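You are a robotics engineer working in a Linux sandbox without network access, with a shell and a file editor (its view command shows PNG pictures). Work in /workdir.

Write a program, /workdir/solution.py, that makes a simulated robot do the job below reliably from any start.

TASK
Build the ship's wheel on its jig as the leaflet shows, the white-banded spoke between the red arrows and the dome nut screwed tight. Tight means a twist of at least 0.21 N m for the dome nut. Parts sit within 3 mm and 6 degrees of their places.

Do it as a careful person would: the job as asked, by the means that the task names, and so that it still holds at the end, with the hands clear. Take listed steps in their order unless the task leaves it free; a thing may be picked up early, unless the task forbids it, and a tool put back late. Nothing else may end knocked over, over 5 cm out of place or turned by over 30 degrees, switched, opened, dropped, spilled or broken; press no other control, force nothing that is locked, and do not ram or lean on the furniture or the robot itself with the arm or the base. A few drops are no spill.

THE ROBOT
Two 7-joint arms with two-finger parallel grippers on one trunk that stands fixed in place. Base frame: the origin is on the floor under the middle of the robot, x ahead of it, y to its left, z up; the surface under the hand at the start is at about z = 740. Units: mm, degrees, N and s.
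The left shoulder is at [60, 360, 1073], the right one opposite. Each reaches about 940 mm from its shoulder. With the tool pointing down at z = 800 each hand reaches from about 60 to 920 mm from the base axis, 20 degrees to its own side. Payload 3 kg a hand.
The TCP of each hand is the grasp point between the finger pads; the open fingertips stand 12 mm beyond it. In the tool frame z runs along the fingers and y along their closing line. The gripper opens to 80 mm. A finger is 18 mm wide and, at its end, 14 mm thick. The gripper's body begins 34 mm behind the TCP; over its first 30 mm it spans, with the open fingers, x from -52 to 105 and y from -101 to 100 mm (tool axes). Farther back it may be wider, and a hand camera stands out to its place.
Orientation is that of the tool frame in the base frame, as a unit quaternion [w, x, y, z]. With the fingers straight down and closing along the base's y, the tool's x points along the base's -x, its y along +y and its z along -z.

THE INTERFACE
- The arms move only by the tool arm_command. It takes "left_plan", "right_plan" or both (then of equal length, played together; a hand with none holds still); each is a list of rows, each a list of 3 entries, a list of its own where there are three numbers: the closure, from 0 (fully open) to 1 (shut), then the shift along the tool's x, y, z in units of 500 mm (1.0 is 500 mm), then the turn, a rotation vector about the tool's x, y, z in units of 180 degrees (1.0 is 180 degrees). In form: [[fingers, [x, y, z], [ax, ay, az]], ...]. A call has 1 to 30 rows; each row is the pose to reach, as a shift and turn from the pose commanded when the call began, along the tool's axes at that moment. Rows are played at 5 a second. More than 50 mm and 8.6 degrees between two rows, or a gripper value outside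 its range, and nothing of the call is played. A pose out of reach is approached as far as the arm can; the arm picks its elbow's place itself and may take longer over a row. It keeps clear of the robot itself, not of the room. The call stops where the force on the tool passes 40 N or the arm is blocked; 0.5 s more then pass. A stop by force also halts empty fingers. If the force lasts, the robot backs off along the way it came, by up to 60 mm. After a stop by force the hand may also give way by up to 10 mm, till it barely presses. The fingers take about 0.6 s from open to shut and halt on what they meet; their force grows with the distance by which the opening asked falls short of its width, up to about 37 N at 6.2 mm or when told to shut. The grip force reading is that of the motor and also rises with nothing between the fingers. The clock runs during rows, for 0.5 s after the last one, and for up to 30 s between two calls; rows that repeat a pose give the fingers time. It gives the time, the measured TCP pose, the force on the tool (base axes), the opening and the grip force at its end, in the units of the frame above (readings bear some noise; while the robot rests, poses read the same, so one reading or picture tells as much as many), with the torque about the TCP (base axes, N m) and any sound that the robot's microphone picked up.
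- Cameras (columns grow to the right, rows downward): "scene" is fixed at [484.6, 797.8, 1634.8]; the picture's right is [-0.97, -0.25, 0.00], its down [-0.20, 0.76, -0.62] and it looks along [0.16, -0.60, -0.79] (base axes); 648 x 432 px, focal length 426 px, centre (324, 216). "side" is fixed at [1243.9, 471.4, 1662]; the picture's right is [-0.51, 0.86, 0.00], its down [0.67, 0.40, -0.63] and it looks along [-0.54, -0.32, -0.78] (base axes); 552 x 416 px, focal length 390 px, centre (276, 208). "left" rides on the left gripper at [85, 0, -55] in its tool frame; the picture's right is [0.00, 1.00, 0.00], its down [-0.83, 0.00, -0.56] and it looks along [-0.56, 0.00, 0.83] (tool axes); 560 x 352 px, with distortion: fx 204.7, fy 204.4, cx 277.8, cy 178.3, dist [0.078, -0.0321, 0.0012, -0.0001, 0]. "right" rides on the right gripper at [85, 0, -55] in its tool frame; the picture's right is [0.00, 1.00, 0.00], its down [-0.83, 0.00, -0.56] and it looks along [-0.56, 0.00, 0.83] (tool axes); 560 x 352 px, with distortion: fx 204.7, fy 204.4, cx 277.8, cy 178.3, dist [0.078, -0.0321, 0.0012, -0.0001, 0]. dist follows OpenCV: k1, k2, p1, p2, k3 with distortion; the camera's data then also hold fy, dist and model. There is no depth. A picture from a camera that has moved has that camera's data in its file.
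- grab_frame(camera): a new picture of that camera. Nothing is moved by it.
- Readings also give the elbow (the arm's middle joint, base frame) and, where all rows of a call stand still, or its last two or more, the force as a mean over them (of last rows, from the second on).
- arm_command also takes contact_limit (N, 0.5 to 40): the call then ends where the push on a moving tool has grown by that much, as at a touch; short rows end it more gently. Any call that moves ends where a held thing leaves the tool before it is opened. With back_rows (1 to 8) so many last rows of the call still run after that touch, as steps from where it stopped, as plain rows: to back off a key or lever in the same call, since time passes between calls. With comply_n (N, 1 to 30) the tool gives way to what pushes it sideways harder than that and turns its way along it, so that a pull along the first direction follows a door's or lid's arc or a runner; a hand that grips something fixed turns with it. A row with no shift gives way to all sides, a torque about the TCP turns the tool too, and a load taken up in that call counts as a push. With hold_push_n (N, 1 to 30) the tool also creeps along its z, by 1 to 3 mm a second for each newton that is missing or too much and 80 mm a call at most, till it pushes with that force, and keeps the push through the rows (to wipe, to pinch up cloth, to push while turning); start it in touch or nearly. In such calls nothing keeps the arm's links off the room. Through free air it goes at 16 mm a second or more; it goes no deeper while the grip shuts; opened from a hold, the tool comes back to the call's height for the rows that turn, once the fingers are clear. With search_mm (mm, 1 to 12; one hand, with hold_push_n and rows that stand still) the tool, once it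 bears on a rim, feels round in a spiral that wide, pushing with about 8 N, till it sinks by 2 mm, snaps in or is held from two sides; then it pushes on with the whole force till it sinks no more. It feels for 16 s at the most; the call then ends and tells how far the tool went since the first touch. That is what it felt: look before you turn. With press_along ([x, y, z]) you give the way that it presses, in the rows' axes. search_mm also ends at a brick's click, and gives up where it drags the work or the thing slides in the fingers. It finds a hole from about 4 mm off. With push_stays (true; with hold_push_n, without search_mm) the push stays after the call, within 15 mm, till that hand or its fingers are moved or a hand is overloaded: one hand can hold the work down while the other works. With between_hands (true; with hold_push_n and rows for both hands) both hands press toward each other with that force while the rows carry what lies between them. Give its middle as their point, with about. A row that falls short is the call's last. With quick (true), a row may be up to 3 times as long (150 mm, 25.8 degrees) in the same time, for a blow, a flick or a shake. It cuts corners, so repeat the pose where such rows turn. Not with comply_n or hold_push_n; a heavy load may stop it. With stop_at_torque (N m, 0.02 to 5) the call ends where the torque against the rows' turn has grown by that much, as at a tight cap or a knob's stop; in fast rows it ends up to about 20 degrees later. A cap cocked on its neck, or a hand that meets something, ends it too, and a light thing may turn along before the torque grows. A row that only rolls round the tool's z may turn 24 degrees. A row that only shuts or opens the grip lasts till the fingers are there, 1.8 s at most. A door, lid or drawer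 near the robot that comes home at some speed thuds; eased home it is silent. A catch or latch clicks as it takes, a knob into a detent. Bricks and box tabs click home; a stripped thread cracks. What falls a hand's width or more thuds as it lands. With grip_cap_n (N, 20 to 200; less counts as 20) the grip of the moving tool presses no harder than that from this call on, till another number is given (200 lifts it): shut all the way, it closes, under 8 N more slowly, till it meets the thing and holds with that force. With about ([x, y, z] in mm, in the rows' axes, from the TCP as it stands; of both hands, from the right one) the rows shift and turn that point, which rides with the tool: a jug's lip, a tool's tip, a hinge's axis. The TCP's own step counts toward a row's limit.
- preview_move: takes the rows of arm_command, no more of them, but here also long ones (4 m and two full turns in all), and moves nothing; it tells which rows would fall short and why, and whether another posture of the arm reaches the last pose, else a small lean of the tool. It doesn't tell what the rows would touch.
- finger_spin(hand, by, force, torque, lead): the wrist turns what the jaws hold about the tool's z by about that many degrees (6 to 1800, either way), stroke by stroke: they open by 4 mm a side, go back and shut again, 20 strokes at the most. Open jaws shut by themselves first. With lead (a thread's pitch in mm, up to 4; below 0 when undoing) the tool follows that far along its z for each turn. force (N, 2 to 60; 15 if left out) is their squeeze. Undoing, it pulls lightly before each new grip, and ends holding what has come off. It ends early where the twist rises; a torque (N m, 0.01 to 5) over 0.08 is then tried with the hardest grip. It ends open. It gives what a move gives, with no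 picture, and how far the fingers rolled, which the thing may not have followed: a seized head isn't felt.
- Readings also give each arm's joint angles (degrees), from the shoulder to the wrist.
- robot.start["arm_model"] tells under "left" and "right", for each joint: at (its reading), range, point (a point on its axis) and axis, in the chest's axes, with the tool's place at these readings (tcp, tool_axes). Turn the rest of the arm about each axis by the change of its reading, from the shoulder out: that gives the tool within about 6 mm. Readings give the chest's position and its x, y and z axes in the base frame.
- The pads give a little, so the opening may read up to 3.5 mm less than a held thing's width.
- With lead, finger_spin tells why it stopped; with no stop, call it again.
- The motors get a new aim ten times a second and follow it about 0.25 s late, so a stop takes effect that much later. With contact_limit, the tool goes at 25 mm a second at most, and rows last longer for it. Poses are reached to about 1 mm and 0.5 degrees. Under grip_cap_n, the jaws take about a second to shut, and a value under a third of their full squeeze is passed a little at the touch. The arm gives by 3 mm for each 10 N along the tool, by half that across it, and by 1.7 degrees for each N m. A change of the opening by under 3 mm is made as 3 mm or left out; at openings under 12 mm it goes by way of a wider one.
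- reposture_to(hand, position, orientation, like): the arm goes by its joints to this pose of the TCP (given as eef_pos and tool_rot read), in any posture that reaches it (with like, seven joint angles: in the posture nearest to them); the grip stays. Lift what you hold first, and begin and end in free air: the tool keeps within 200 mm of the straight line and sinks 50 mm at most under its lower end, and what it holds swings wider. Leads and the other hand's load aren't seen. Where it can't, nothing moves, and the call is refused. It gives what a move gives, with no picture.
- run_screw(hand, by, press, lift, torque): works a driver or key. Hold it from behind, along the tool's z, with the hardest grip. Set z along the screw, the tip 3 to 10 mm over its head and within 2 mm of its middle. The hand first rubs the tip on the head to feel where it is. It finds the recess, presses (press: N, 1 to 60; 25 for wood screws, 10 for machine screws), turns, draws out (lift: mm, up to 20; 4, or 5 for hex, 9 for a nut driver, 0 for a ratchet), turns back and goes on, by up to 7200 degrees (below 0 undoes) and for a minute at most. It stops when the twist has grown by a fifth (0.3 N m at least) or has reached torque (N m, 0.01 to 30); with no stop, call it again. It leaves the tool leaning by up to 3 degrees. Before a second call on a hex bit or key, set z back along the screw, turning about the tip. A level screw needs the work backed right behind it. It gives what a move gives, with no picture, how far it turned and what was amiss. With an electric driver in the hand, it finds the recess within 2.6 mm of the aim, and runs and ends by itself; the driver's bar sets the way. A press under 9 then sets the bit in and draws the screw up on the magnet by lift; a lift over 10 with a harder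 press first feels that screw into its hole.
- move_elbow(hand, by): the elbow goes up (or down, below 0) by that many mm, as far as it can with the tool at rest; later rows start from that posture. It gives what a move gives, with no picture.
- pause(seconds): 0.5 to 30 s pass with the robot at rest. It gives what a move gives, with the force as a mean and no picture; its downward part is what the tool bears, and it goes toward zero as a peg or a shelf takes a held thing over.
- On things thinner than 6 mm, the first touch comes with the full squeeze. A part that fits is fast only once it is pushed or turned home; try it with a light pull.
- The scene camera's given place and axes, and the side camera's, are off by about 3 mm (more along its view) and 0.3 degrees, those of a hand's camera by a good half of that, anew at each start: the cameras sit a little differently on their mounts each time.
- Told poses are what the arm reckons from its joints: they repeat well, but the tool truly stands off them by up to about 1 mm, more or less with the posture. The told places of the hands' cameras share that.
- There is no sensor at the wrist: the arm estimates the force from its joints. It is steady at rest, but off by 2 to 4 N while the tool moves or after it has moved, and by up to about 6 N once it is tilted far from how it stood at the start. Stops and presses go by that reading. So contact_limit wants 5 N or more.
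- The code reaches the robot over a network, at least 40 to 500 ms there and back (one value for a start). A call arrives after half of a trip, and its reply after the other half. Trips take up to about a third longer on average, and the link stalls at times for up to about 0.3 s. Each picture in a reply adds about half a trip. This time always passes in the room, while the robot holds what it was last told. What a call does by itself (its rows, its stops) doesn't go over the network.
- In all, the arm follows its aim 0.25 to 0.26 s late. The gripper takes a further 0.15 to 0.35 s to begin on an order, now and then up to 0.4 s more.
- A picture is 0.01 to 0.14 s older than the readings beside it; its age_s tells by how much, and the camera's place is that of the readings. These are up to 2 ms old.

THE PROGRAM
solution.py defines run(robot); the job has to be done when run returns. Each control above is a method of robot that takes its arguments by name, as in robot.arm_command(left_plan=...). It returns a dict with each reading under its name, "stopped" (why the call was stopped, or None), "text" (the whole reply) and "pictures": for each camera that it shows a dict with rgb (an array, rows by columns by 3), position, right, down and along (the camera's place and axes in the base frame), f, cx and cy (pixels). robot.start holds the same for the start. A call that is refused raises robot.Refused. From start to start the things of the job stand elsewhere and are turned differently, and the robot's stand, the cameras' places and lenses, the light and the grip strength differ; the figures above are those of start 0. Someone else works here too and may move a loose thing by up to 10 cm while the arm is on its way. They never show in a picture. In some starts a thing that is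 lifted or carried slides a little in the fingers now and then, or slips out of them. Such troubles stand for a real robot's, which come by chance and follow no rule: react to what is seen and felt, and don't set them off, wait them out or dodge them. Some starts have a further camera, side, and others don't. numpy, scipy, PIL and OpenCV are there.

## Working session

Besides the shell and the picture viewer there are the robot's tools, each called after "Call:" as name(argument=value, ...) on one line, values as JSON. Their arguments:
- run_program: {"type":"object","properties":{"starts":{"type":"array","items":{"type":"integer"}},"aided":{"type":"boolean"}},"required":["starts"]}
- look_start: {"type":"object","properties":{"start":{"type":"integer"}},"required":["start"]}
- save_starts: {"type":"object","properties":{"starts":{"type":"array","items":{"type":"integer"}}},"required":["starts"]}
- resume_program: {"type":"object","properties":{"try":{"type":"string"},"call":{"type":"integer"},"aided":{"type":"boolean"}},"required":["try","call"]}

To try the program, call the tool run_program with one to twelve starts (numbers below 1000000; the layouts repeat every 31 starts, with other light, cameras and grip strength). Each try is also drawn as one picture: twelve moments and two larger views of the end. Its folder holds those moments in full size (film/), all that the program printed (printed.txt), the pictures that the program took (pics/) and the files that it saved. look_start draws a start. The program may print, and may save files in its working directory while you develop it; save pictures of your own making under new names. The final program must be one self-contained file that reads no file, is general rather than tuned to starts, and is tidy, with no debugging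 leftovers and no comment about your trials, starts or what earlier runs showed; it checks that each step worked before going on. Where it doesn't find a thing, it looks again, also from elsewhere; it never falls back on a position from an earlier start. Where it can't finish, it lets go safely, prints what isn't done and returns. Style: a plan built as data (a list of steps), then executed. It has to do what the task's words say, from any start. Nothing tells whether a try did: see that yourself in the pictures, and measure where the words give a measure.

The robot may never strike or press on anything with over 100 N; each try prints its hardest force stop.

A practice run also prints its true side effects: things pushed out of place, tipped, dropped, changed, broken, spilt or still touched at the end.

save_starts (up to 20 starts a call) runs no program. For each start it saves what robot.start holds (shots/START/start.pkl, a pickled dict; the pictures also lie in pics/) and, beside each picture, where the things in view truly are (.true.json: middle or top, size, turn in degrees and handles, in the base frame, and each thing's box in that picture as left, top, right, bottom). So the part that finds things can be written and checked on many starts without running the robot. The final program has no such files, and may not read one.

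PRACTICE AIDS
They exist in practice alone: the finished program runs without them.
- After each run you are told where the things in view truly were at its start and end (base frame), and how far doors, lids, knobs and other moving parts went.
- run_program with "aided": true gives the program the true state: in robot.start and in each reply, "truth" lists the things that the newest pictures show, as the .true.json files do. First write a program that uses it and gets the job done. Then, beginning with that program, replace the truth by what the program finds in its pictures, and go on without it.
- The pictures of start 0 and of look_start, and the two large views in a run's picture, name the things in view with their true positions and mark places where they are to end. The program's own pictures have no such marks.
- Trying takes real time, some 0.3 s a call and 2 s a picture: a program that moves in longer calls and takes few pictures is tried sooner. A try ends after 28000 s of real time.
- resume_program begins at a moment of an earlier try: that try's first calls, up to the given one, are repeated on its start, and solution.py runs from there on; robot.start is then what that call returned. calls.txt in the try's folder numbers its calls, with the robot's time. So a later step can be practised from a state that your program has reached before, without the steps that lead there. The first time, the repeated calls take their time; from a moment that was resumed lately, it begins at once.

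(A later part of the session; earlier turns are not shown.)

```bash
cd /workdir && cat src/f_arm.py src/h_scene.py
```

```text
# ---------------------------------------------------------------------------------------------
# The arms

DOWN = frame(pitch=180)
FULL_OPENING = 80.0
CAMERA_PLACE = (85, 0, -54.5)
UPPER_ARM, FOREARM, WRIST_BEHIND, WRIST_ASIDE = 326.6, 392.8, 207.0, 88.0
STRAIGHT_ELBOW, UPPER_ARM_SET = 26.8, 14.6
ELBOW_RADIUS, WRIST_RADIUS, GRIPPER_RADIUS = 125.0, 70.0, 120.0
GRIPPER = gripper_points(FULL_OPENING)
TRAVEL_HEIGHT = TABLE_HEIGHT + 140
SWEEP = 140.0   # the room that the gripper's body needs round it as it swings


class Trouble(Exception):
    """An attempt went wrong in a way that another attempt may mend."""


def nearest_along(path, pose):
    """The pose on the straight lines through the path that is nearest to the given one."""
    between = [a @ from_twist(share * to_twist(inverse(a) @ b))
               for a, b in zip(path, path[1:]) for share in np.linspace(0, 1, 11)]
    return min(between, key=lambda other: np.linalg.norm(to_twist(inverse(other) @ pose)))


class Arm:
    def __init__(self, robot, name):
        self.robot, self.name, self.state = robot, name, robot.start
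        self.side = 1 if name == "left" else -1
        self.shoulder = np.add(robot.start["chest position"], robot.start["arm_model"][name]["point"][0])
        self.home = frame((400, self.side * 425, TABLE_HEIGHT + 340)) @ DOWN
        self.room = abs(self.home[1, 3]) + GRIPPER_RADIUS   # how far out to its own side the arm may go
        self.closure = 0.0
        self.mount = Body(np.eye(4))
        self.table = None        # the table's tint in this hand's camera
        self.leaflet = None
        self.error = np.eye(4)   # from where the arm reckons its tool to be to where it was seen
        self.aim = self.told     # the pose last commanded, from which rows are counted
        self.part = None         # the part in the fingers
        self.held = None         # its pose in the tool's axes
        self.failures = []       # poses that the arm did not get to

    def read(self, name):
        return self.state[f"{self.name}_{name}"]

    @property
    def told(self):
        pose = frame(self.read("eef_pos"))
        pose[:3, :3] = Rotation.from_quat(np.roll(self.read("tool_rot"), -1)).as_matrix()
        return pose

    @property
    def pose(self):
        return self.error @ self.told

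    def bearing(self, place):
        return heading(place[:2] - self.shoulder[:2])

    def in_plane(self, pose):
        """The arm in one plane with the tool's z, elbow up: the way out from the shoulder, square to
        that z, then the upper arm's rise from it and the elbow's bend, in radians."""
        z, way = pose[:3, 2], pose[:3, 3] - self.shoulder
        out = unit(way - (way @ z) * z)
        ahead, up = way @ out - WRIST_ASIDE, WRIST_BEHIND - way @ z
        span = min(max(math.hypot(ahead, up), 100), UPPER_ARM + FOREARM)
        bend = math.acos(min((span ** 2 - UPPER_ARM ** 2 - FOREARM ** 2) / (2 * UPPER_ARM * FOREARM), 1))
        rise = math.atan2(up, ahead) + math.atan2(FOREARM * math.sin(bend), UPPER_ARM + FOREARM * math.cos(bend))
        return out, rise, bend

    def posture(self, pose):
        """Joint angles that reach the pose with the arm in one plane."""
        (x, y, _), (out, rise, bend) = pose[:3, :3].T, self.in_plane(pose)
        upper, elbow = 90 - UPPER_ARM_SET - math.degrees(rise), STRAIGHT_ELBOW + math.degrees(bend)
        roll = self.side * math.degrees(math.atan2(-out @ y, -out @ x))
        return np.array([-self.side * self.bearing(pose[:3, 3]), upper - math.degrees(math.asin(out[2])),
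                         0, elbow, 0, 180 - upper - elbow, wrap(roll + 45) - 45])

    def strain(self, pose):
        """Above zero where the pose is too far away, below zero where it is too near."""
        joints = self.posture(pose)
        return max(39 - joints[3], 0) - max(joints[3] - 168, 7 - joints[5], 0)

    def overhang(self, pose):
        """By how much the elbow, the wrist or the gripper would stand out of the arm's room."""
        z, (out, rise, _) = pose[:3, 2], self.in_plane(pose)
        elbow = self.shoulder + UPPER_ARM * (math.cos(rise) * out - math.sin(rise) * z)
        wrist = pose[:3, 3] - WRIST_BEHIND * z - WRIST_ASIDE * out
        return max(self.side * elbow[1] + ELBOW_RADIUS, self.side * wrist[1] + WRIST_RADIUS,
                   (self.side * carry(pose, GRIPPER)[:, 1]).max()) - self.room

    def within_reach(self, pose):
        """The pose, moved level toward or away from the shoulder as far as need be."""
        out = unit((pose[:3, 3] - self.shoulder) * (1, 1, 0))
        for _ in range(80):
            strain = self.strain(pose)
            if not strain:
                break
            pose = shifted(pose, -4 * np.sign(strain) * out)
        return pose

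    def in_free_air(self, pose):
        """The pose, lifted to the travel height and drawn back from the leaflet and the table's end."""
        inward = max(self.side * pose[1, 3] + GRIPPER_RADIUS - self.room, self.overhang(pose), 0)
        pose = shifted(pose, (0, -self.side * inward, max(TRAVEL_HEIGHT - pose[2, 3], 0)))
        if self.leaflet:
            ahead, _, up = carry(inverse(self.leaflet.pose) @ pose, (0, 0, -40))
            pose = shifted(pose, -max(ahead + SWEEP - up * LEAFLET_LEAN, 0) * self.leaflet.pose[:3, 0])
        return self.within_reach(pose)

    def command(self, rows, **options):
        plan = [[self.closure, (row[:3] / 500).tolist(), (row[3:] / 180).tolist()] for row in rows]
        self.state = self.robot.arm_command(**{f"{self.name}_plan": plan}, **options)
        log("   cmd", self.name, len(rows), options, self.state["stopped"], level=2)
        return self.state["stopped"]

    def follow(self, poses, stride=45.0, **options):
        """Pass through the poses in straight lines. Returns why the arm stopped, if it did."""
        path = [self.aim]
        for pose in poses:
            start, twist = path[-1], to_twist(inverse(self.error @ path[-1]) @ pose)
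            count = math.ceil(max(np.linalg.norm(twist[:3]) / stride, np.linalg.norm(twist[3:]) / 8, 0.1))
            path += [start @ from_twist(twist * (k + 1) / count) for k in range(count)]
        path.append(path[-1])
        for first in range(1, len(path), 30):
            rows = path[first:first + 30]
            stopped = self.command([to_twist(inverse(self.aim) @ pose) for pose in rows], **options)
            if not stopped:
                self.aim = rows[-1]
            else:
                self.aim = nearest_along([self.aim] + rows, self.told) if "row's line" in stopped else self.told
            if self.part and ("left the tool" in (stopped or "") or self.read("finger_gap") < 6):
                raise Trouble(f"the {self.part.kind.name} slipped out of the fingers")
            if stopped:
                return stopped
        return None

    def go(self, *poses, **options):
        """Follow poses through free air."""
        stopped = self.follow(poses, **options)
        lag = to_twist(inverse(self.aim) @ self.told)
        if np.linalg.norm(lag[:3]) > 2.2 or np.linalg.norm(lag[3:]) > 1:
            log("   lag", lag)
            self.aim = self.told
            stopped = stopped or self.follow(poses[-1:], **options)
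        if stopped or np.linalg.norm(self.pose[:3, 3] - poses[-1][:3, 3]) > 6:
            self.fail(poses[-1], stopped or "out of reach")

    def fail(self, pose, why):
        self.failures.append(pose)
        raise Trouble(f"the {self.name} arm fell short: {why}")

    def withdraw(self):
        """Straight up, then back into free air."""
        up = self.within_reach(shifted(self.pose, (0, 0, max(TRAVEL_HEIGHT - self.pose[2, 3], 0))))
        if np.linalg.norm((self.in_free_air(up) - self.pose)[:3, 3]) > 10:
            self.go(up, self.in_free_air(up))

    def travel(self, pose):
        """Take the empty hand to the pose from above, in a fresh posture."""
        self.withdraw()
        above = self.in_free_air(pose)
        turn = np.roll(Rotation.from_matrix(above[:3, :3]).as_quat(), 1)
        self.error = np.eye(4)
        try:
            self.state = self.robot.reposture_to(hand=self.name, position=above[:3, 3].tolist(),
                                                 orientation=turn.tolist(), like=self.posture(above).tolist())
        except self.robot.Refused as refusal:
            self.fail(pose, refusal)
        log("   swing", self.name, to_twist(inverse(above) @ self.pose), self.posture(above).round(), np.round(self.read("joint angles")), self.state["stopped"], level=2)
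        self.aim = self.told if self.state["stopped"] else above
        if self.state["stopped"]:
            self.fail(pose, self.state["stopped"])
        if np.linalg.norm(above - pose) > 1:
            self.go(pose)

    def open_to(self, opening):
        """Returns the opening that the fingers reach."""
        self.closure = 1 - min(opening / FULL_OPENING, 1)
        self.command([np.zeros(6)] * 3)
        return self.read("finger_gap")

    def feel(self):
        """Press the held part down lightly and feel round in a spiral, till it sinks over its post."""
        self.command([np.zeros(6)] * 2, hold_push_n=8, search_mm=3, press_along=(-self.told[2, :3]).tolist())
        log("  feel", [l for l in self.state["text"].split("\n") if l.startswith(("the ", "stopped"))])
        self.aim = self.told

    def spin(self, by, torque):
        """Screw the nut between the fingers down. Returns whether it stood the torque."""
        self.state = self.robot.finger_spin(hand=self.name, by=by, force=20, torque=torque, lead=THREAD_PITCH)
        log(" spin", [l for l in self.state["text"].split("\n") if not l.startswith(("left_", "right_", "chest"))], self.pose[:3, 3], self.read("finger_gap"))
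        self.aim = self.told
        return "rose to the torque" in (self.state["stopped"] or "")

    def look(self):
        self.error = np.eye(4)
        picture = self.robot.grab_frame(camera=self.name)["pictures"][self.name]
        view = View({**picture, "position": carry(self.pose, CAMERA_PLACE)}, self.mount, self.table)
        view.blockers = [Body(self.pose, shape=finger_shape(self.read("finger_gap")))]
        keep(self, view)
        return view
# ---------------------------------------------------------------------------------------------
# The plan

@dataclass(frozen=True, eq=False)
class Step:
    action: str          # "seat", "start", "tighten" or "check"
    kind: Kind = None
    angle: float = 0.0   # of its seat, anticlockwise from the red arrows

    def __str__(self):
        place = f" at {self.angle:g} degrees" if self.kind and self.kind.stuff == "wood" else ""
        return f"{self.action} the {self.kind.name if self.kind else 'wheel'}{place}"

    def bars(self, other):
        """Whether this step's part has to come off again before that of the other can go in."""
        beside = self.kind is SEGMENT and abs(wrap(self.angle - other.angle)) < 30
        return other.kind in SPOKES and (beside or self.kind in (CAP, NUT))


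PLAN = [
    Step("seat", HUB),
    Step("seat", KING, 0),
    *(Step("seat", SPOKE, angle) for angle in (90, 180, 270)),
    *(Step("seat", SPOKE, angle) for angle in (45, 135, 225, 315)),
    *(Step("seat", SEGMENT, angle) for angle in (22.5, 112.5, 202.5, 292.5)),
    *(Step("seat", SEGMENT, angle) for angle in (67.5, 157.5, 247.5, 337.5)),
    Step("check"),
    Step("seat", CAP),
    Step("start", NUT),
    Step("tighten", NUT),
    Step("check"),
]


# ---------------------------------------------------------------------------------------------
# What is known of the table

SURVEY_HEIGHT = TABLE_HEIGHT + 220
SEAT_HEIGHTS = {HUB: 0.0, CAP: 16.5, NUT: 40.0}
THREAD_LEFT = 5.5   # by which the nut may stand over its seat once it is started

# Views over the table, as (x, y, turn) from the middle of the jig
SURVEY = {"left": [(-60, 400, -100), (-130, 310, 0), (70, 310, 0)],
          "right": [(70, -260, 0), (-130, -220, 0), (-80, -430, 100), (60, -450, 0)]}

# Where a lost part is looked for, from where it was last
SEARCH = [(0, 0), (30, -30), (0, 170), (0, -170), (-150, 85), (-150, -85), (150, 85), (150, -85)]


def nearest_alike(kind, seat, pose):
    """The seat, turned as near to the pose as makes no difference to the part."""
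    turn = yaw_of(pose) - yaw_of(seat)
    return seat @ frame(yaw=turn - (wrap(turn, kind.period) if kind.period else 0))


def settled(kind, pose):
    """A measured pose, exactly flat if the part lies so."""
    pose, points = top_up(kind, pose), core_points(kind.shape)
    for floor in (TABLE_HEIGHT, TABLE_HEIGHT + JIG_THICKNESS):
        flat = frame((*pose[:2, 3], floor + kind.rest), yaw_of(pose))
        if np.linalg.norm(carry(flat, points) - carry(pose, points), axis=1).max() < 2.5:
            return flat
    return pose


class Scene:
    def __init__(self, robot):
        self.robot = robot
        self.arms = [Arm(robot, "left"), Arm(robot, "right")]
        self.jig = self.leaflet = None
        self.area = None    # an outline that is known to lie on the table
        self.loose = []     # parts that lie about, where their poses tell
        self.lost = []      # parts that are no longer where their poses tell
        self.seated = {}    # parts by the step that placed them
        self.surveys = 0

    def things(self, but=None):
        return [thing for thing in (self.jig, self.leaflet, *self.seated.values(), *self.loose)
                if thing and thing is not but]

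    def depth_in_area(self, place):
        return cv2.pointPolygonTest(self.area, (float(place[0]), float(place[1])), True)

    def from_middle(self, points):
        return np.linalg.norm(points[..., :2] - self.jig.pose[:2, 3], axis=-1)

    def lose(self, part):
        self.loose = [other for other in self.loose if other is not part]
        self.seated = {step: other for step, other in self.seated.items() if other is not part}
        self.lost.append(part)

    # Looking

    def use(self, arm):
        """Only one arm is over the table at a time."""
        for other in self.arms:
            if other is not arm and np.linalg.norm((other.pose - other.home)[:3, 3]) > 20:
                other.travel(other.home)

    def view_from(self, arm, place, yaw):
        self.use(arm)
        arm.travel(arm.in_free_air(frame(place, yaw) @ DOWN))
        return arm.look()

    def views_round(self, place):
        """Views of a place from three sides, by the nearer arm."""
        arm = min(self.arms, key=lambda arm: np.linalg.norm(place - arm.shoulder[:2]))
        return [self.align(self.view_from(arm, (*place, TRAVEL_HEIGHT), arm.bearing(place) + arm.side * roll))
                for roll in (75, -45, -165)]

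    def align(self, view, others=()):
        """Correct the camera's place by the jig, if the view shows that well."""
        view.told.sigma[:] = (0.7, 0.7, 0.7, 0.1, 0.1, 0.1)
        share = fit([view], [self.jig], [*self.things(self.jig), *others], (2, *FINE))[0]
        view.told.sigma[:] = 0
        view.told.twist *= share > 0.4
        log("  sight", round(share, 2), view.told.twist)
        return view

    def sight(self, arm, others=()):
        """A picture at the jig, by which the arm's reckoning is corrected."""
        view = self.align(arm.look(), others)
        arm.error = view.told.pose @ inverse(view.told.prior)
        return view

    def locate_jig(self):
        fixed = [View(self.robot.grab_frame(camera="scene")["pictures"]["scene"])]
        for arm, place in zip(self.arms * 2, ((450, 100), (450, -100), (450, 300), (450, -300))):
            view = self.view_from(arm, (*place, TABLE_HEIGHT + 280), 0)
            jig = find_jig([view], (200, -600), (1050, 700)) or find_jig([view] + fixed, (200, -600), (1050, 700))
            if jig:
                self.jig = Body(frame((*jig.pose[:2, 3], TABLE_HEIGHT + JIG_THICKNESS), yaw_of(jig.pose)), shape=JIG)
                return view
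        raise Trouble("the jig was not found")

    def calibrate(self, arm):
        """Four views round the jig tell how the hand's camera sits on its mount."""
        views = [self.view_from(arm, (*self.jig.pose[:2, 3], TRAVEL_HEIGHT), arm.side * yaw)
                 for yaw in (45, -45, -135, -205)]
        arm.mount.sigma[:] = (2, 2, 2, 0.3, 0.3, 0.3)
        jig = Body(self.jig.pose, (3, 3, 0, 0, 0, 1), JIG)
        share = fit(views, [jig])[0]
        arm.mount.sigma[:] = 0
        log("calibrated", arm.name, to_twist(jig.pose), arm.mount.twist, share)
        if share < 0.5:
            raise Trouble("the jig could not be measured")
        self.jig = Body(jig.pose, shape=JIG)
        return views

    def overview(self, arm):
        """Views of the arm's side of the table, from somewhat other places each time."""
        x, y = self.jig.pose[:2, 3] + ((0, 0), (-50, 50), (-20, -40))[self.surveys % 3]
        return [self.view_from(arm, (x + dx, y + dy, SURVEY_HEIGHT), yaw) for dx, dy, yaw in SURVEY[arm.name]]

    def survey(self):
        """Find the jig and all that lies round it."""
        first, views = self.locate_jig(), []
        for arm in self.arms:
            own = self.calibrate(arm) + self.overview(arm)
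            arm.table = table_tint(own)
            for view in own:
                view.table = arm.table
            views += own
        for arm in self.arms:   # a wall may stand just past the table's end
            arm.room = max(arm.room, *(arm.side * table_ends(views, self.jig.pose[:2, 3]) + 15))
            log("room", arm.name, arm.room)
        self.take_stock([first] + views)

    def survey_again(self):
        """Look over the whole table anew; what is not on it is then looked for on the jig."""
        self.take_stock([view for arm in self.arms for view in self.overview(arm)]
                        + self.views_round(self.jig.pose[:2, 3]))
        self.lost += [Part(kind, self.jig.pose) for kind in self.missing().elements()]

    def missing(self):
        return (Counter(step.kind for step in PLAN if step.action in ("seat", "start"))
                - Counter(part.kind for part in (*self.seated.values(), *self.loose)))

    def take_stock(self, views):
        """Replace what is known of the loose parts by what the views show."""
        self.surveys += 1
        self.leaflet = self.leaflet or find_leaflet(views, self.jig)
        for arm in self.arms:
            arm.leaflet = self.leaflet
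        middle, self.loose = self.jig.pose[:2, 3], []
        standing = Relief(self.things(), 1)
        for part in find_parts(views, middle + (-290, -660), middle + (340, 620)):
            if part.kind in self.missing() and standing.under(part.pose[:3, 3]) == TABLE_HEIGHT:
                self.loose.append(part)
        places = [thing.pose[:2, 3] for thing in self.things()] + ([] if self.area is None else list(self.area[:, 0]))
        self.area = cv2.convexHull(np.float32(places))
        log("stock", [(p.kind.name[:3], *p.pose[:2, 3].round().astype(int).tolist()) for p in self.loose], "missing", {k.name: n for k, n in self.missing().items()})

    def find_lost(self):
        """Look for each lost part, first where it was last and then round about."""
        while self.lost:
            part = self.lost[0]
            likely = [part.pose]
            if part.kind in SEAT_HEIGHTS:
                likely += [self.jig.pose @ frame((0, 0, SEAT_HEIGHTS[part.kind] + up)) @ twin
                           for up in (0, 5, 10) for twin in part.kind.twins]
            for offset in SEARCH:
                place = part.pose[:2, 3] + offset
                if any(offset) and self.depth_in_area(place) < -90:
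                    continue
                views = self.views_round(place)
                pose, score = find_fallen(views, part.kind, place, self.things(), likely)
                log(" search", part.kind.name, place, None if pose is None else to_twist(settled(part.kind, pose)), round(score, 2))
                if score > 0.55:
                    part.pose = settled(part.kind, square_up(views, part.kind, pose))
                    self.loose.append(part)
                    self.recheck(views)
                    break
            self.lost.remove(part)

    def recheck(self, views):
        """Measure the known parts that the views show well, in case they were moved."""
        steps = {part: step for step, part in self.seated.items()}
        for part in self.loose + list(steps):
            others, core = self.things(part), carry(part.pose, core_points(part.shape))
            near = [view for view in views
                    if apart(view.pose, part.pose) < 230 and view.shows(core, others).mean() > 0.5]
            if len(near) < 2:
                continue
            pose, score = measure(near, part.kind, part.pose, (3, 3, 3, 4, 4, 4), others)
            pose = square_up(near, part.kind, pose)
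            log("   recheck", part.kind.name, steps[part].angle if part in steps else "loose", self.misfit(steps[part], pose) if part in steps else to_twist(inverse(part.pose) @ pose), round(score, 2))
            if score < 0.3 or part in steps and score > 0.55 and not self.in_place(steps[part], pose):
                log("MOVED", part.kind.name)
                self.lose(part)
            elif score > 0.55 and part not in steps:
                part.pose = settled(part.kind, pose)

    def refresh(self, view, part, others=()):
        """Measure a seated part again."""
        play = (0.15, 0.15, 0, 0, 0, 0.7) if part.kind is HUB else (0.5, 0.5, 0, 0, 0, 0.4)
        pose, score = measure([view], part.kind, part.pose, play, [*self.things(part), *others], FINE)
        log("   refresh", part.kind.name, to_twist(inverse(part.pose) @ pose)[[0, 1, 5]], round(score, 2))
        if score > 0.6:
            part.pose = pose

    # Seats

    def neighbours(self, step):
        """The seated parts that decide where this one has to go."""
        if step.kind is SEGMENT:
            return [part for turn in (-22.5, 22.5) for other, part in self.seated.items()
                    if other.kind in SPOKES and abs(wrap(other.angle - step.angle - turn)) < 1]
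        return [part for other, part in self.seated.items() if other.kind is HUB and step.kind in SPOKES]

    def nominal_seat(self, step):
        if step.kind in SEAT_HEIGHTS:
            return self.jig.pose @ frame((0, 0, SEAT_HEIGHTS[step.kind]))
        return self.jig.pose @ on_rim(step.angle) @ frame((0, 0, step.kind.rest))

    def seat(self, step):
        """The seat as the parts round it really lie."""
        seat, near = self.nominal_seat(step), self.neighbours(step)
        if step.kind in SPOKES and near:
            hub = near[0].pose
            slot = hub @ frame(yaw=45 * round((yaw_of(seat) - yaw_of(hub)) / 45))
            inner, outer = carry(slot, (31, 0, 0))[:2], carry(seat, (21, 0, 0))[:2]
            return frame((*(outer - 21.3 * unit(outer - inner)), seat[2, 3]), heading(outer - inner))
        if len(near) == 2:
            first, second = (part.pose[:2, 3] for part in near)
            chord = frame((*(first + second) / 2, seat[2, 3]), heading(second - first) - 90)
            return chord @ frame((RIM_RADIUS * (1 - math.cos(math.radians(22.5))), 0, 0))
        return seat

    def misfit(self, step, pose):
        return to_twist(inverse(nearest_alike(step.kind, self.nominal_seat(step), pose)) @ pose)

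    def in_place(self, step, pose):
        misfit = self.misfit(step, pose)
        if step.action == "start":
            misfit[2] = max(misfit[2] - THREAD_LEFT, 0)
        return np.linalg.norm(misfit[:3]) < 3 and np.linalg.norm(misfit[3:]) < 5.5
```

```bash
cd /workdir && ls -d */ | head -30; cat R; cat t_resume2.py; d=$(ls -d */049_start61 2>/dev/null || find . -maxdepth 3 -name "049_start61"); echo $d; grep -n -E "DROPPED|search|way | down|TROUBLE|inspect" $d/printed.txt | sed -n '/DROPPED white/,$p' | cut -c1-230 | head -60
```

```text
pics/
runs/
shots/
src/
src_042/
src_old/
start0/
v/
#!/usr/bin/env python3
import sys,glob,re
for r in sys.argv[1:]:
  for d in sorted(glob.glob(f'/workdir/runs/{r}*')):
    out=[];same=None
    for l in open(d+'/log.txt'):
        l=re.sub(r' +',' ',l.strip());n=[float(x) for x in re.findall(r'-?\d+\.?\d*',l)];t=None
        if l.startswith('STEP'):
            t=re.sub(r'STEP (seat|start) the |white-banded | degrees|STEP | the wheel| the dome nut','',l).replace('spoke at ','s').replace('segment at ','g').replace('dome ','')
            if t==same: t='+'
            else: same=t;t='|'+t
        elif l.startswith('TROUBLE'):
            t=None if 'forced' in l else re.sub(r'TROUBLE (the )?','!',l)[:46]
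            if t and 'slipped' in t: t='!SLIP'
        elif l.startswith('DROPPED'): t='drop(r%d,z%d)'%((n[6]**2+n[7]**2)**.5,n[8])
        elif l.startswith('search'):
            if 'None' in l: t='?none'
            else:
                import numpy as np
                from scipy.spatial.transform import Rotation as Ro
                R=Ro.from_rotvec(n[5:8],degrees=True).as_matrix()
                t='?%s(%d,%d,%d t%d %.2f)'%(l.split()[1][:3],*n[2:5],np.degrees(np.arccos(np.clip(R[2,2],-1,1))),n[8])
        elif l.startswith('way') and 'relay' in l:
            t='relay%s%d'%(l.split()[1][0],n[0])
            if out and out[-1].startswith('relay'): out.pop()
        elif l.startswith('BLOCKED'): t='B'
        elif l.startswith('FELT'): t='F%.1f'%n[0]
        elif l.endswith('slid'): t='slid'
        elif l.startswith(('MOVED','END','lag','NOTE')): t=l[:70]
        elif l.startswith('stock') and 'missing {}' not in l: t=l[l.index('missing'):]
        if t: out.append(t)
    s=' '.join(out)
    s=re.sub(r'(\|[\w.]+ )(?=\|)','',s)
    print('==',d.split('/')[-1],s[:2600])
JIG_AT=%JIG%
NSEATED=%N%
LOST=%LOST%
STOP=%STOP%
def run(robot):
    job=Job(robot)
    job.jig=Body(frame((*JIG_AT,752)),shape=JIG)
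    for step in PLAN[:NSEATED]:
        if step.action=='seat': job.seated[step]=Part(step.kind,job.nominal_seat(step))
        if step.action=='check': job.passed.add(step)
    views=[]
    for arm in job.arms:
        arm.open_to(80)
        job.use(arm)
        vs=[job.view_from(arm,(*job.jig.pose[:2,3],TRAVEL_HEIGHT),arm.side*yaw) for yaw in (45,-45,-135,-205)]
        arm.mount.sigma[:]=(2,2,2,.3,.3,.3)
        jig=Body(job.jig.pose,(3,3,0,0,0,1),JIG)
        fit(vs,[jig],list(job.seated.values()))
        arm.mount.sigma[:]=0
        job.jig=Body(jig.pose,shape=JIG)
        own=vs+job.overview(arm)
        arm.table=table_tint(own)
        for v in own: v.table=arm.table
        views+=own
    for step in job.seated: job.seated[step].pose=job.nominal_seat(step)
    job.area=cv2.convexHull(np.float32([job.jig.pose[:2,3]+d for d in ((-200,380),(150,380),(150,-450),(-200,-450))]))
    for arm in job.arms: arm.room = max(arm.room, *(arm.side * table_ends(views, job.jig.pose[:2, 3]) + 15))
    job.take_stock(views)
    for kind,place in LOST:
        job.loose=[p for p in job.loose if np.linalg.norm(p.pose[:2,3]-place)>30]
        job.lost.append(Part(kind,frame((*place,750))))
    job.find_lost()
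    if STOP: del PLAN[STOP:]
    job.build();job.finish()
    log("END", [str(step) for step in job.undone()])
runs/049_start61
```

```bash
cd /workdir && sed -n '/DROPPED white/,$p' runs/049_start61/log.txt | grep -E "DROPPED|search|way | down|TROUBLE|inspect" | cut -c1-250 | head -34; ls runs/049_start61 runs/049_start61/film; wc -l runs/049_start{45,60,61}/calls.txt
```

```text
DROPPED white-banded spoke [703.79 121.11 827.     0.11   0.11  -0.34] jig [119.09   0.53  75.  ]
 search white-banded spoke [703.79 121.11] [655.08 176.8  762.71  89.61  -0.33  -0.31] 0.83
 way left 57 ('relay', array([540., 420.]), 12, array([  0.,  16.,  13.,  98.,  98., -45.]), 29.8) [655.07 176.8 ] lean 40 [ 93.  58. -61.] [ 105.   72. -186.]
 inspect [ 0.53 -0.62  0.85  0.   -0.   -0.04] 0.86
 way left 57 ('relay', array([540., 420.]), 12, array([  0.,  16.,  13.,  98.,  98., -45.]), 29.8) [655.6  175.94] lean 40 [ 92.  58. -61.] [ 105.   72. -186.]
 down stopped in row 8 (left hand): the force on the tool changed by as much as was asked; the commanded pose now lies on the row's line, as far along as the tool got [ 3.76  0.08 -3.53  0.3  -0.    0.21] [0.5, -0.3, -0.1] 37.2
TROUBLE the fingers did not get hold of the white-banded spoke
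 search white-banded spoke [655.6  175.94] [655.09 176.83 762.86  89.67  -0.28  -0.37] 0.88
 way right 67 ('relay', array([ 720., -140.]), 6, array([  0.,  16.,  13.,  98., -98.,  45.]), 29.8) [655.09 176.82] lean 40 [ 78.  21. -70.] [ 90.  40. -79.]
 inspect [-0.42  0.38 -0.5  -0.   -0.    0.2 ] 0.83
 way right 67 ('relay', array([ 720., -140.]), 6, array([  0.,  16.,  13.,  98., -98.,  45.]), 29.8) [654.67 177.33] lean 40 [ 78.  21. -70.] [ 90.  40. -80.]
 down stopped in row 8 (right hand): the force on the tool changed by as much as was asked; the commanded pose now lies on the row's line, as far along as the tool got [-3.98 -0.98 -4.36 -0.01  0.09  0.07] [0.2, -0.5, -2.7] 37.0
TROUBLE the fingers did not get hold of the white-banded spoke
 search white-banded spoke [654.67 177.33] [655.32 176.76 762.79 -89.97   0.49  -0.54] 0.88
 way left 57 ('relay', array([540., 460.]), 6, array([  -0.,  -15.,   15., -101.,  101.,   42.]), 29.8) [655.32 176.85] lean 45 [112.  27.  81.] [ 103.   73. -191.]
 inspect [ 1.16  0.6  -0.36 -0.   -0.    0.23] 0.89
 way left 57 ('relay', array([540., 460.]), 6, array([  -0.,  -15.,   15., -101.,  101.,   42.]), 29.8) [656.48 176.47] lean 45 [112.  28.  81.] [ 103.   73. -190.]
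 down stopped in row 8 (left hand): the force on the tool changed by as much as was asked; the commanded pose now lies on the row's line, as far along as the tool got [ 1.54  0.17 -0.95  0.07 -0.01  0.19] [0.4, 0.3, -0.2] 37.2
TROUBLE the fingers did not get hold of the white-banded spoke
 search white-banded spoke [656.48 176.47] [655.52 176.64 762.67  89.83   0.41   0.34] 0.88
 way right 71 ('relay', array([720., -60.]), 6, array([  0.,  15.,  15., 101., 101., -42.]), 29.8) [655.52 176.64] lean 45 [ 79.  20. 105.] [  66.   62. -110.]
 inspect [-0.24  0.35 -0.59 -0.   -0.   -0.32] 0.85
 way right 70 ('relay', array([720., -60.]), 6, array([  0.,  15.,  15., 101., 101., -42.]), 29.8) [655.28 177.23] lean 45 [ 79.  20. 105.] [  66.   62. -110.]
 down stopped in row 7 (right hand): the force on the tool changed by as much as was asked; the commanded pose now lies on the row's line, as far along as the tool got [ 9.56  0.43 -8.95  0.29 -0.02  0.28] [1.9, 0.2, -1.8] 36.3
TROUBLE the fingers did not get hold of the white-banded spoke
 search white-banded spoke [655.28 177.23] [655.51 176.66 762.7  -89.86  -0.36   0.44] 0.88
 way left 81 ('relay', array([540., 420.]), 6, array([  0.,  16.,  13.,  98., -98.,  45.]), 29.8) [655.52 176.74] lean 40 [ 92.  59. 120.] [98. 80. -6.]
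 inspect [ 0.4  -0.98  1.04  0.    0.    0.2 ] 0.85
 way left 81 ('relay', array([540., 420.]), 6, array([  0.,  16.,  13.,  98., -98.,  45.]), 29.8) [655.92 175.71] lean 40 [ 92.  59. 120.] [98. 80. -6.]
 down stopped in row 8 (left hand): the force on the tool changed by as much as was asked; the commanded pose now lies on the row's line, as far along as the tool got [-4.88 -0.17 -5.04 -0.58  0.43  0.64] [0.5, -0.7, -0.3] 36.5
TROUBLE the fingers did not get hold of the white-banded spoke
 search white-banded spoke [655.92 175.71] [655.57 176.67 762.74  89.97   0.36   0.42] 0.88
 way left 87 ('relay', array([540., 420.]), 12, array([  0.,  16.,  13.,  98.,  98., -45.]), 29.8) [655.57 176.67] lean 40 [ 92.  59. -60.] [ 105.   72. -186.]
 inspect [ 0.19 -0.81  1.36 -0.   -0.   -0.2 ] 0.85
runs/049_start61:
calls.txt
film
film.png
kept.pkl
log.txt
pics
printed.txt
solution.py

runs/049_start61/film:
00_0s.png
01_22s.png
02_73s.png
03_102s.png
04_153s.png
05_211s.png
06_324s.png
07_409s.png
08_592s.png
09_746s.png
10_985s.png
11_1076s.png
  533 runs/049_start45/calls.txt
  393 runs/049_start60/calls.txt
  386 runs/049_start61/calls.txt
 1312 total
```

```bash
cd /workdir && sed -n '/DROPPED white/,$p' runs/049_start61/log.txt | grep -E "way | down| gap" | sed -E 's/the force on the tool changed.*tool got//' | cut -c1-190 | uniq | awk '/down|gap/{print prev; print} {prev=$0}' | sed -E "s/\('relay', array\(\[[^]]*\]\), //" | cut -c1-150; grep -h -A3 ", 29.8)" runs/0[34]*/log.txt | grep -E " down" | sed -E 's/the force on the tool changed.*tool got//' | cut -c1-100 | grep -c None
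```

```text
 way left 57 12, array([  0.,  16.,  13.,  98.,  98., -45.]), 29.8) [655.6  175.94] lean 40 [ 92.  58. -61.] [ 105.   72. -186.]
 down stopped in row 8 (left hand):  [ 3.76  0.08 -3.53  0.3  -0.    0.21] [0.5, -0.3, -0.1] 37.2
 way right 67 6, array([  0.,  16.,  13.,  98., -98.,  45.]), 29.8) [654.67 177.33] lean 40 [ 78.  21. -70.] [ 90.  40. -80.]
 down stopped in row 8 (right hand):  [-3.98 -0.98 -4.36 -0.01  0.09  0.07] [0.2, -0.5, -2.7] 37.0
 way left 57 6, array([  -0.,  -15.,   15., -101.,  101.,   42.]), 29.8) [656.48 176.47] lean 45 [112.  28.  81.] [ 103.   73. -190.]
 down stopped in row 8 (left hand):  [ 1.54  0.17 -0.95  0.07 -0.01  0.19] [0.4, 0.3, -0.2] 37.2
 way right 70 6, array([  0.,  15.,  15., 101., 101., -42.]), 29.8) [655.28 177.23] lean 45 [ 79.  20. 105.] [  66.   62. -110.]
 down stopped in row 7 (right hand):  [ 9.56  0.43 -8.95  0.29 -0.02  0.28] [1.9, 0.2, -1.8] 36.3
 way left 81 6, array([  0.,  16.,  13.,  98., -98.,  45.]), 29.8) [655.92 175.71] lean 40 [ 92.  59. 120.] [98. 80. -6.]
 down stopped in row 8 (left hand):  [-4.88 -0.17 -5.04 -0.58  0.43  0.64] [0.5, -0.7, -0.3] 36.5
 way left 87 12, array([  0.,  16.,  13.,  98.,  98., -45.]), 29.8) [655.78 175.32] lean 40 [ 91.  60. -60.] [ 105.   72. -186.]
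 down stopped in row 8 (left hand):  [ 4.69  0.23 -6.09 -0.01 -0.37  0.26] [0.9, -1.2, -0.6] 37.4
 way right 97 6, array([  0.,  16.,  13.,  98., -98.,  45.]), 29.8) [655.07 177.38] lean 40 [ 78.  22. -71.] [ 88.  42. -79.]
 down stopped in row 8 (right hand):  [-4.4  -0.08 -4.02 -0.48 -0.01  0.48] [0.6, -0.1, -2.2] 36.5
 way right 99 6, array([  0.,  15.,  15., 101., 101., -42.]), 29.8) [655.45 177.27] lean 45 [ 79.  21. 105.] [  66.   62. -110.]
 down stopped in row 7 (right hand):  [ 9.52  0.23 -8.31  0.3  -0.03  0.22] [1.5, 0.8, -0.6] 36.5
 way left 111 6, array([  0.,  16.,  13.,  98., -98.,  45.]), 29.8) [655.87 176.27] lean 40 [ 92.  59. 120.] [98. 80. -6.]
 down stopped in row 8 (left hand):  [-5.37 -0.13 -6.01 -0.25 -0.05  0.16] [1.6, -0.2, 0.1] 37.2
 way left 117 12, array([  0.,  16.,  13.,  98.,  98., -45.]), 29.8) [655.83 175.44] lean 40 [ 91.  60. -60.] [ 105.   72. -186.]
 down stopped in row 7 (left hand):  [ 4.9   0.32 -6.97  0.1  -0.3  -0.17] [1.0, 1.3, 1.5] 37.2
 way right 127 6, array([  0.,  16.,  13.,  98., -98.,  45.]), 29.8) [655.11 177.4 ] lean 40 [ 78.  22. -71.] [ 88.  42. -79.]
 down stopped in row 8 (right hand):  [-4.11 -0.05 -4.26 -0.51  0.24  0.49] [1.3, -0.7, -1.9] 36.7
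 way right 130 6, array([  0.,  15.,  15., 101., 101., -42.]), 29.8) [655.48 176.88] lean 45 [ 79.  20. 105.] [  66.   62. -110.]
 down stopped in row 6 (right hand): the force on the tool passed its limit at 40 N (the readings are from after the stop); the commanded pose is now 
 way left 141 6, array([  0.,  16.,  13.,  98., -98.,  45.]), 29.8) [656.05 176.18] lean 40 [ 92.  59. 120.] [98. 80. -6.]
 down stopped in row 8 (left hand):  [-5.03  0.04 -5.47 -0.05  0.1   0.  ] [1.4, 0.0, 0.1] 37.2
 way left 148 12, array([  0.,  16.,  13.,  98.,  98., -45.]), 29.8) [656.58 175.62] lean 40 [ 91.  60. -61.] [ 105.   72. -186.]
 down stopped in row 8 (left hand):  [ 4.13  0.27 -4.17  0.34 -0.24  0.37] [0.7, -0.6, -0.4] 37.0
 way right 157 6, array([  0.,  16.,  13.,  98., -98.,  45.]), 29.8) [655.48 177.24] lean 40 [ 78.  22. -71.] [ 88.  42. -79.]
 down stopped in row 8 (right hand):  [-4.42 -0.16 -4.24 -0.2   0.14  0.47] [1.4, 0.3, -2.4] 36.7
 way right 160 6, array([  0.,  15.,  15., 101., 101., -42.]), 29.8) [655.45 177.44] lean 45 [ 79.  20. 105.] [  66.   62. -110.]
 down stopped in row 6 (right hand):  [  9.91  -0.58 -10.39   0.21  -0.13   0.24] [1.2, 0.1, -2.4] 37.0
 way left 194 84, array([   0.,    8.,   -0.,    0., -127.,  127.]), 21.5) [656.27 175.76] lean 0 [109.  31.  18.] [ 133.   25. -101.]
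 down None [ 0.05 -0.05 -0.17  0.06 -0.02  0.04] [0.1, 1.0, 1.8] 29.0
 down None [ 0.05 -0.05 -0.17  0.06 -0.02  0.04] [0.1, 1.0, 1.8] 29.0
 gap 21.6 44.1
 way left 57 12, array([ -0., -16.,  13., -98.,  98.,  45.]), 29.8) [539.18 460.31] lean 40 [102.  75. -10.] [ 104.   72. -190.]
 down None [ 0.26  0.26 -1.42 -0.11 -0.04 -0.04] [1.7, -0.6, 2.9] 36.7
 down None [ 0.26  0.26 -1.42 -0.11 -0.04 -0.04] [1.7, -0.6, 2.9] 36.7
 gap 28.6 43.8
 way left 50 6, array([  -0.,  -15.,   15., -101.,  101.,   42.]), 29.8) [505.58 441.17] lean 29 [141.  24. -79.] [ 102.   74. -187.]
 down None [-0.45  0.09  0.01 -0.1   0.09  0.03] [1.0, -0.2, 0.7] 36.7
 down None [-0.45  0.09  0.01 -0.1   0.09  0.03] [1.0, -0.2, 0.7] 36.7
 gap 28.6 44.2
0
```

```bash
cd /workdir && for f in runs/0[2-4]*/log.txt; do awk -v f=$f '/^STEP/{s=$0} /way .*relay.*29.8\)/{w=1} /way .*final/{w=0} /way .*relay/{if($0 !~ /29.8\)/) w=0} /^ down/{ if(w) {sub(/the force on the tool changed.*tool got/,""); print f, substr(s,15,18), substr($0,1,90)}; w=0}' $f; done | grep -v 049_start61 | cut -c6-160 | tail -40
```

```text
022_start22/log.txt spoke at 135 degre  down None [-0.01  0.16 -0.2  -0.01  0.19 -0.29] [1.7, -0.5, 1.9] 36.4
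026_start66/log.txt spoke at 225 degre  down None [ 0.17 -0.15  0.28  0.03  0.02 -0.35] [-0.5, 0.6, 0.5] 36.8
028_start16/log.txt spoke at 180 degre  down None [ 0.07 -0.13 -0.42 -0.19  0.11 -0.06] [0.6, -0.5, 5.0] 36.9
028_start16/log.txt spoke at 315 degre  down None [ 0.21  0.48 -0.16  0.02  0.04 -0.2 ] [0.6, 2.3, 1.6] 36.9
028_start17/log.txt spoke at 180 degre  down None [-0.11 -0.15 -0.08  0.26  0.07 -0.02] [0.6, 0.2, 1.0] 37.0
028_start18/log.txt spoke at 315 degre  down None [ 0.38 -0.11 -0.4   0.04  0.09  0.16] [-0.6, 1.2, 1.3] 36.6
036_start78/log.txt spoke at 315 degre  down None [ 0.03 -0.22  0.05  0.15  0.16  0.2 ] [1.7, 0.3, -1.5] 36.4
037_start20/log.txt spoke at 90 degree  down None [-0.42 -0.23  0.22 -0.24  0.11  0.07] [-1.7, 0.4, 0.6] 37.2
037_start20/log.txt spoke at 90 degree  down None [-0.02  0.14 -0.29 -0.15 -0.31  0.2 ] [-0.8, -0.7, 0.6] 37.1
037_start26/log.txt white-banded spoke  down None [-0.09  0.08 -2.3   0.02  0.02  0.16] [0.5, -1.4, 5.4] 36.7
037_start26/log.txt white-banded spoke  down None [-0.93 -0.22 -1.92 -0.16 -0.16  0.01] [-2.0, 1.0, 4.9] 37.4
037_start26/log.txt spoke at 315 degre  down None [-0.3  -0.12 -0.05  0.07  0.04 -0.02] [0.1, -1.6, 3.5] 36.5
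037_start30/log.txt spoke at 90 degree  down None [-0.21 -0.19 -0.13 -0.1  -0.03  0.  ] [0.0, 1.4, -0.5] 36.8
037_start4/log.txt spoke at 270 degre  down None [ 0.19  0.28  0.13  0.09 -0.01  0.01] [1.2, 0.4, 0.3] 37.1
037_start4/log.txt spoke at 135 degre  down None [-0.32 -0.33 -0.09  0.05  0.11  0.12] [-1.4, 0.1, 0.6] 36.3
039_start146/log.txt spoke at 225 degre  down None [-0.28 -0.26  0.11 -0.09 -0.17  0.23] [0.1, 0.8, 0.1] 36.7
041_start166/log.txt spoke at 135 degre  down None [ 0.14  0.18 -0.01  0.04 -0.13 -0.14] [-2.2, -0.8, 1.0] 36.4
041_start167/log.txt spoke at 135 degre  down None [ 0.4   0.03  0.18  0.2   0.12 -0.01] [-0.8, 2.5, 3.6] 37.3
044_start1000/log.txt spoke at 225 degre  down None [-0.    0.28 -0.41 -0.04 -0.01  0.05] [-1.1, -1.0, -1.3] 36.8
045_start34/log.txt white-banded spoke  down stopped in row 8 (left hand):  [-0.22  0.37 -1.18  0.12 -0.24  0.16] [-0.6, -0.3, 2.
045_start34/log.txt white-banded spoke  down stopped in row 8 (left hand):  [-0.25  0.11 -2.58 -0.02  0.79  0.23] [-1.5, -0.6, 2.
045_start34/log.txt white-banded spoke  down None [ 0.62 -0.48 -1.93  0.32 -0.11  0.18] [-2.4, -1.3, 6.3] 36.8
045_start35/log.txt spoke at 135 degre  down None [-0.02 -0.4  -0.14 -0.05 -0.08  0.02] [-1.0, 2.5, -1.1] 37.0
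045_start38/log.txt spoke at 135 degre  down None [ 0.01 -0.14  0.37 -0.05  0.08 -0.09] [-3.3, 0.9, 0.2] 37.1
045_start41/log.txt spoke at 135 degre  down None [ 0.42  0.03  0.18  0.14 -0.01  0.01] [-0.4, 0.9, 0.5] 37.1
045_start42/log.txt white-banded spoke  down None [ 0.28 -0.05 -2.07  0.16  0.02 -0.19] [-0.7, -0.2, 3.4] 37.1
045_start42/log.txt spoke at 135 degre  down None [ 0.06  0.3   0.22  0.03  0.09 -0.04] [-0.8, -2.2, -2.7] 37.1
047_start634/log.txt spoke at 225 degre  down None [-0.21  0.1   0.34 -0.17 -0.16  0.1 ] [1.7, -4.2, 1.4] 36.7
049_start45/log.txt spoke at 270 degre  down None [ 0.43  0.1   0.3   0.19 -0.15  0.1 ] [0.8, 1.0, -0.8] 36.5
049_start57/log.txt spoke at 315 degre  down None [-0.05 -0.1  -0.08 -0.13  0.11 -0.13] [1.1, 5.2, 1.1] 36.5
049_start57/log.txt spoke at 315 degre  down None [-0.04 -0.39 -0.26 -0.08 -0.02 -0.01] [3.2, 2.7, -0.1] 36.5
049_start58/log.txt spoke at 180 degre  down None [-0.15  0.42  0.03 -0.03 -0.04 -0.1 ] [0.5, -1.9, 0.7] 36.6
049_start59/log.txt spoke at 315 degre  down None [ 0.23 -0.02 -0.24 -0.11  0.07  0.17] [-1.3, -2.6, 3.4] 37.0
```

```bash
cd /workdir && cat src/b_shape.py && cat ed.py && grep -n "def core_points" -A12 src/*.py && grep -n "class Relief" -A32 src/*.py && for s in 45 60; do sed -n '/DROPPED segment/,$p' runs/049_start$s/log.txt | grep -E "^STEP|DROPPED|search|way |TROUBLE|MOVED" | tail -8 | cut -c1-200; done
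```

```text
# ---------------------------------------------------------------------------------------------
# Shapes: each body is a loft, an array (ring, corner, xyz) of anticlockwise rings

def prism(outline, low, high):
    return np.array([[(x, y, z) for x, y in outline] for z in (low, high)], float)


def rectangle(x0, x1, y0, y1):
    return [(x0, y0), (x1, y0), (x1, y1), (x0, y1)]


def lathe(profile, sides):
    """A turned body about z from (height, radius) pairs."""
    a = np.arange(sides) * 2 * np.pi / sides
    return np.array([np.c_[r * np.cos(a), r * np.sin(a), np.full(sides, h)] for h, r in profile])


def along_x(loft):
    return loft[..., [2, 0, 1]]


def ring_of(loft, count, first=0.0):
    return [carry(frame(yaw=first + 360 * k / count), loft) for k in range(count)]


def sections(loft):
    return [loft[k:k + 2] for k in range(len(loft) - 1)]


def face_normals(loft):
    after = np.roll(loft, -1, axis=1)
    side = unit(np.cross(after[1:] - loft[:-1], loft[1:] - after[:-1]))
    return side, unit(np.cross(loft[-1], after[-1]).sum(0))


def loft_edges(loft):
    """Rows of start, end and the normals of the two faces that meet there."""
    side, cap = face_normals(loft)
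    caps = np.broadcast_to(cap, (1,) + loft.shape[1:])
    rings = np.stack([loft, np.roll(loft, -1, axis=1), np.r_[-caps, side], np.r_[side, caps]], 2)
    ribs = np.stack([loft[:-1], loft[1:], np.roll(side, 1, axis=1), side], 2)
    return np.r_[rings.reshape(-1, 4, 3), ribs.reshape(-1, 4, 3)]


class Shape:
    """Points along the edges of a thing, and convex solids that tell what it hides."""

    def __init__(self, lofts, solids, spacing=1.5, counts=None):
        edges = np.concatenate([loft_edges(loft) for loft in lofts])
        length = np.linalg.norm(edges[:, 1] - edges[:, 0], axis=1)
        self.counts = np.maximum(np.round(length / spacing), 1).astype(int) if counts is None else counts
        index = np.repeat(np.arange(len(edges)), self.counts)
        share = np.concatenate([(np.arange(n) + 0.5) / n for n in self.counts])
        start, end, self.normal_a, self.normal_b = edges[index].transpose(1, 0, 2)
        self.points = start + (end - start) * share[:, None]
        self.tangents = unit(end - start)
        self.lengths = (length / self.counts)[index]
        self.creased = (self.normal_a * self.normal_b).sum(1) < math.cos(math.radians(50))
        self.solids = solids
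        planes = []
        for solid in solids:
            side, cap = face_normals(solid)
            normals = np.r_[side.reshape(-1, 3), [cap, -cap]]
            through = np.r_[solid[:-1].reshape(-1, 3), solid[[-1, 0], 0]]
            planes.append(np.c_[normals, (normals * through).sum(1)])
        self.first_plane = np.cumsum([0] + [len(p) for p in planes[:-1]])
        self.planes = np.concatenate(planes)
        self.lows, self.highs = (np.array([end(solid, axis=(0, 1)) for solid in solids]) for end in (np.min, np.max))
        corners = np.concatenate([solid.reshape(-1, 3) for solid in solids])
        self.middle = (corners.min(0) + corners.max(0)) / 2
        self.radius = np.linalg.norm(corners - self.middle, axis=1).max()

    def distance(self, points):
        """About how far the nearest of the points (own axes) lies outside the solids."""
        points = points[np.linalg.norm(points - self.middle, axis=1) < self.radius + 20]
        from_planes = np.maximum.reduceat(points @ self.planes[:, :3].T - self.planes[:, 3], self.first_plane, axis=1)
        from_boxes = np.maximum(self.lows - points[:, None], points[:, None] - self.highs).max(2)
        return float(np.maximum(from_planes, from_boxes).min(initial=20))

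    def hides(self, eye, points, margin=-0.25):
        """Which of the points (own axes) lie behind or in the solids, grown by the margin."""
        rays = points - eye
        nearest = np.clip(rays @ (self.middle - eye) / (rays * rays).sum(1), 0, 1)
        hidden = np.linalg.norm(eye + rays * nearest[:, None] - self.middle, axis=1) < self.radius + 3
        if hidden.any():
            slope = rays[hidden] @ self.planes[:, :3].T
            slope[np.abs(slope) < 1e-9] = 1e-9
            cut = (self.planes[:, 3] + margin - self.planes[:, :3] @ eye) / slope
            enter = np.maximum.reduceat(np.where(slope < 0, cut, 0.0), self.first_plane, axis=1)
            leave = np.minimum.reduceat(np.where(slope > 0, cut, 1.0), self.first_plane, axis=1)
            hidden[hidden] = (np.maximum(enter, 0) < np.minimum(leave, 1)).any(1)
        return hidden


def sub(f,a,b,n=1):
    f='/workdir/src/'+[x for x in __import__('os').listdir('/workdir/src') if x.startswith(f) and x.endswith('.py')][0]
    s=open(f).read(); assert s.count(a)>=1,(f,a)
    if n==1: assert s.count(a)==1,(f,a,s.count(a))
    open(f,'w').write(s.replace(a,b))
def span(f,a,b,new):
    f='/workdir/src/'+[x for x in __import__('os').listdir('/workdir/src') if x.startswith(f) and x.endswith('.py')][0]
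    s=open(f).read(); assert s.count(a)==1,(f,a,s.count(a))
    i=s.index(a);j=s.index(b,i+1) if b else len(s)
    open(f,'w').write(s[:i]+new+s[j:])
src/e_find.py:161:def core_points(shape, count=60):
src/e_find.py-162-    """Points spread evenly just under the surface of a shape."""
src/e_find.py-163-    pool = np.concatenate([corners.mean(0) + share * (corners - corners.mean(0))
src/e_find.py-164-                           for corners in corners_of(shape, np.eye(4)) for share in (0.75, 0.4)])
src/e_find.py-165-    chosen, distances = [], np.full(len(pool), np.inf)
src/e_find.py-166-    for _ in range(count):
src/e_find.py-167-        chosen.append(pool[np.argmax(distances)])
src/e_find.py-168-        distances = np.minimum(distances, np.linalg.norm(pool - chosen[-1], axis=1))
src/e_find.py-169-    return np.array(chosen)
src/e_find.py-170-
src/e_find.py-171-
src/e_find.py-172-def measure(views, kind, pose, sigma, others=(), widths=FULL):
src/e_find.py-173-    """Fit a part to the views from a first guess. Returns its pose and a score from 0 to 1."""
src/e_find.py:85:class Relief:
src/e_find.py-86-    """The height of the table and of the things on it, each spread by a margin."""
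src/e_find.py-87-
src/e_find.py-88-    LOW, SIZE = np.array((0.0, -900.0)), (650, 900)
src/e_find.py-89-
src/e_find.py-90-    def __init__(self, things, margin):
src/e_find.py-91-        heights = np.full(self.SIZE, TABLE_HEIGHT, np.float32)
src/e_find.py-92-        solids = [corners for thing in things for corners in corners_of(thing.shape, thing.pose)]
src/e_find.py-93-        for corners in sorted(solids, key=lambda corners: corners[:, 2].max()):
src/e_find.py-94-            paint(heights, (corners[:, :2] - self.LOW)[:, ::-1] / CELL, corners[:, 2].max())
src/e_find.py-95-        self.heights = cv2.dilate(heights, disc(margin))
src/e_find.py-96-
src/e_find.py-97-    def under(self, points):
src/e_find.py-98-        cells = np.clip(np.round((points[..., :2] - self.LOW) / CELL).astype(int), 0, np.subtract(self.SIZE, 1))
src/e_find.py-99-        return self.heights[cells[..., 0], cells[..., 1]]
src/e_find.py-100-
src/e_find.py-101-
src/e_find.py-102-def outline_peaks(chart, layer, shape, yaws, least, most):
src/e_find.py-103-    """Places and turns at which the shape's footprint is filled and its surroundings are not."""
src/e_find.py-104-    half = int((shape.radius + np.linalg.norm(shape.middle[:2]) + 16) / CELL)
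src/e_find.py-105-    best, turns = np.zeros(layer.shape, np.float32), np.zeros(layer.shape)
src/e_find.py-106-    for yaw in yaws:
src/e_find.py-107-        inner = footprint(shape, frame(yaw=yaw), np.full(2, -half * CELL), (2 * half + 1,) * 2)
src/e_find.py-108-        ring = cv2.dilate(inner, disc(10)) - cv2.dilate(inner, disc(2))
src/e_find.py-109-        score = cv2.filter2D(layer, -1, inner / inner.sum() - ring / ring.sum(), borderType=cv2.BORDER_CONSTANT)
src/e_find.py-110-        turns[score > best] = yaw
src/e_find.py-111-        best = np.maximum(best, score)
src/e_find.py-112-    cells = np.argwhere((best > least) & (best >= cv2.dilate(best, disc(14))))
src/e_find.py-113-    cells = sorted(cells, key=lambda cell: -best[tuple(cell)])[:most]
src/e_find.py-114-    return [(chart.place(cell), turns[tuple(cell)]) for cell in cells]
src/e_find.py-115-
src/e_find.py-116-
src/e_find.py-117-def find_jig(views, low, high):
STEP seat the spoke at 225 degrees
 search segment [542.02 -31.42] [ 541.94  -31.44  767.21   81.04   -9.33 -158.86] 0.81
 way None
TROUBLE there is no way to take the segment
STEP seat the spoke at 225 degrees
 search segment [541.95 -31.43] [ 541.98  -31.38  767.35   80.45   -9.68 -159.11] 0.82
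 way None
TROUBLE there is no way to take the segment
STEP seat the segment at 112.5 degrees
 search segment [452.7   45.21] [452.74  45.22 762.     0.     0.    94.9 ] 0.85
 way None
TROUBLE there is no way to take the segment
STEP seat the segment at 112.5 degrees
 search segment [452.73  45.23] [452.68  45.12 762.     0.     0.    94.83] 0.88
 way None
TROUBLE there is no way to take the segment
```

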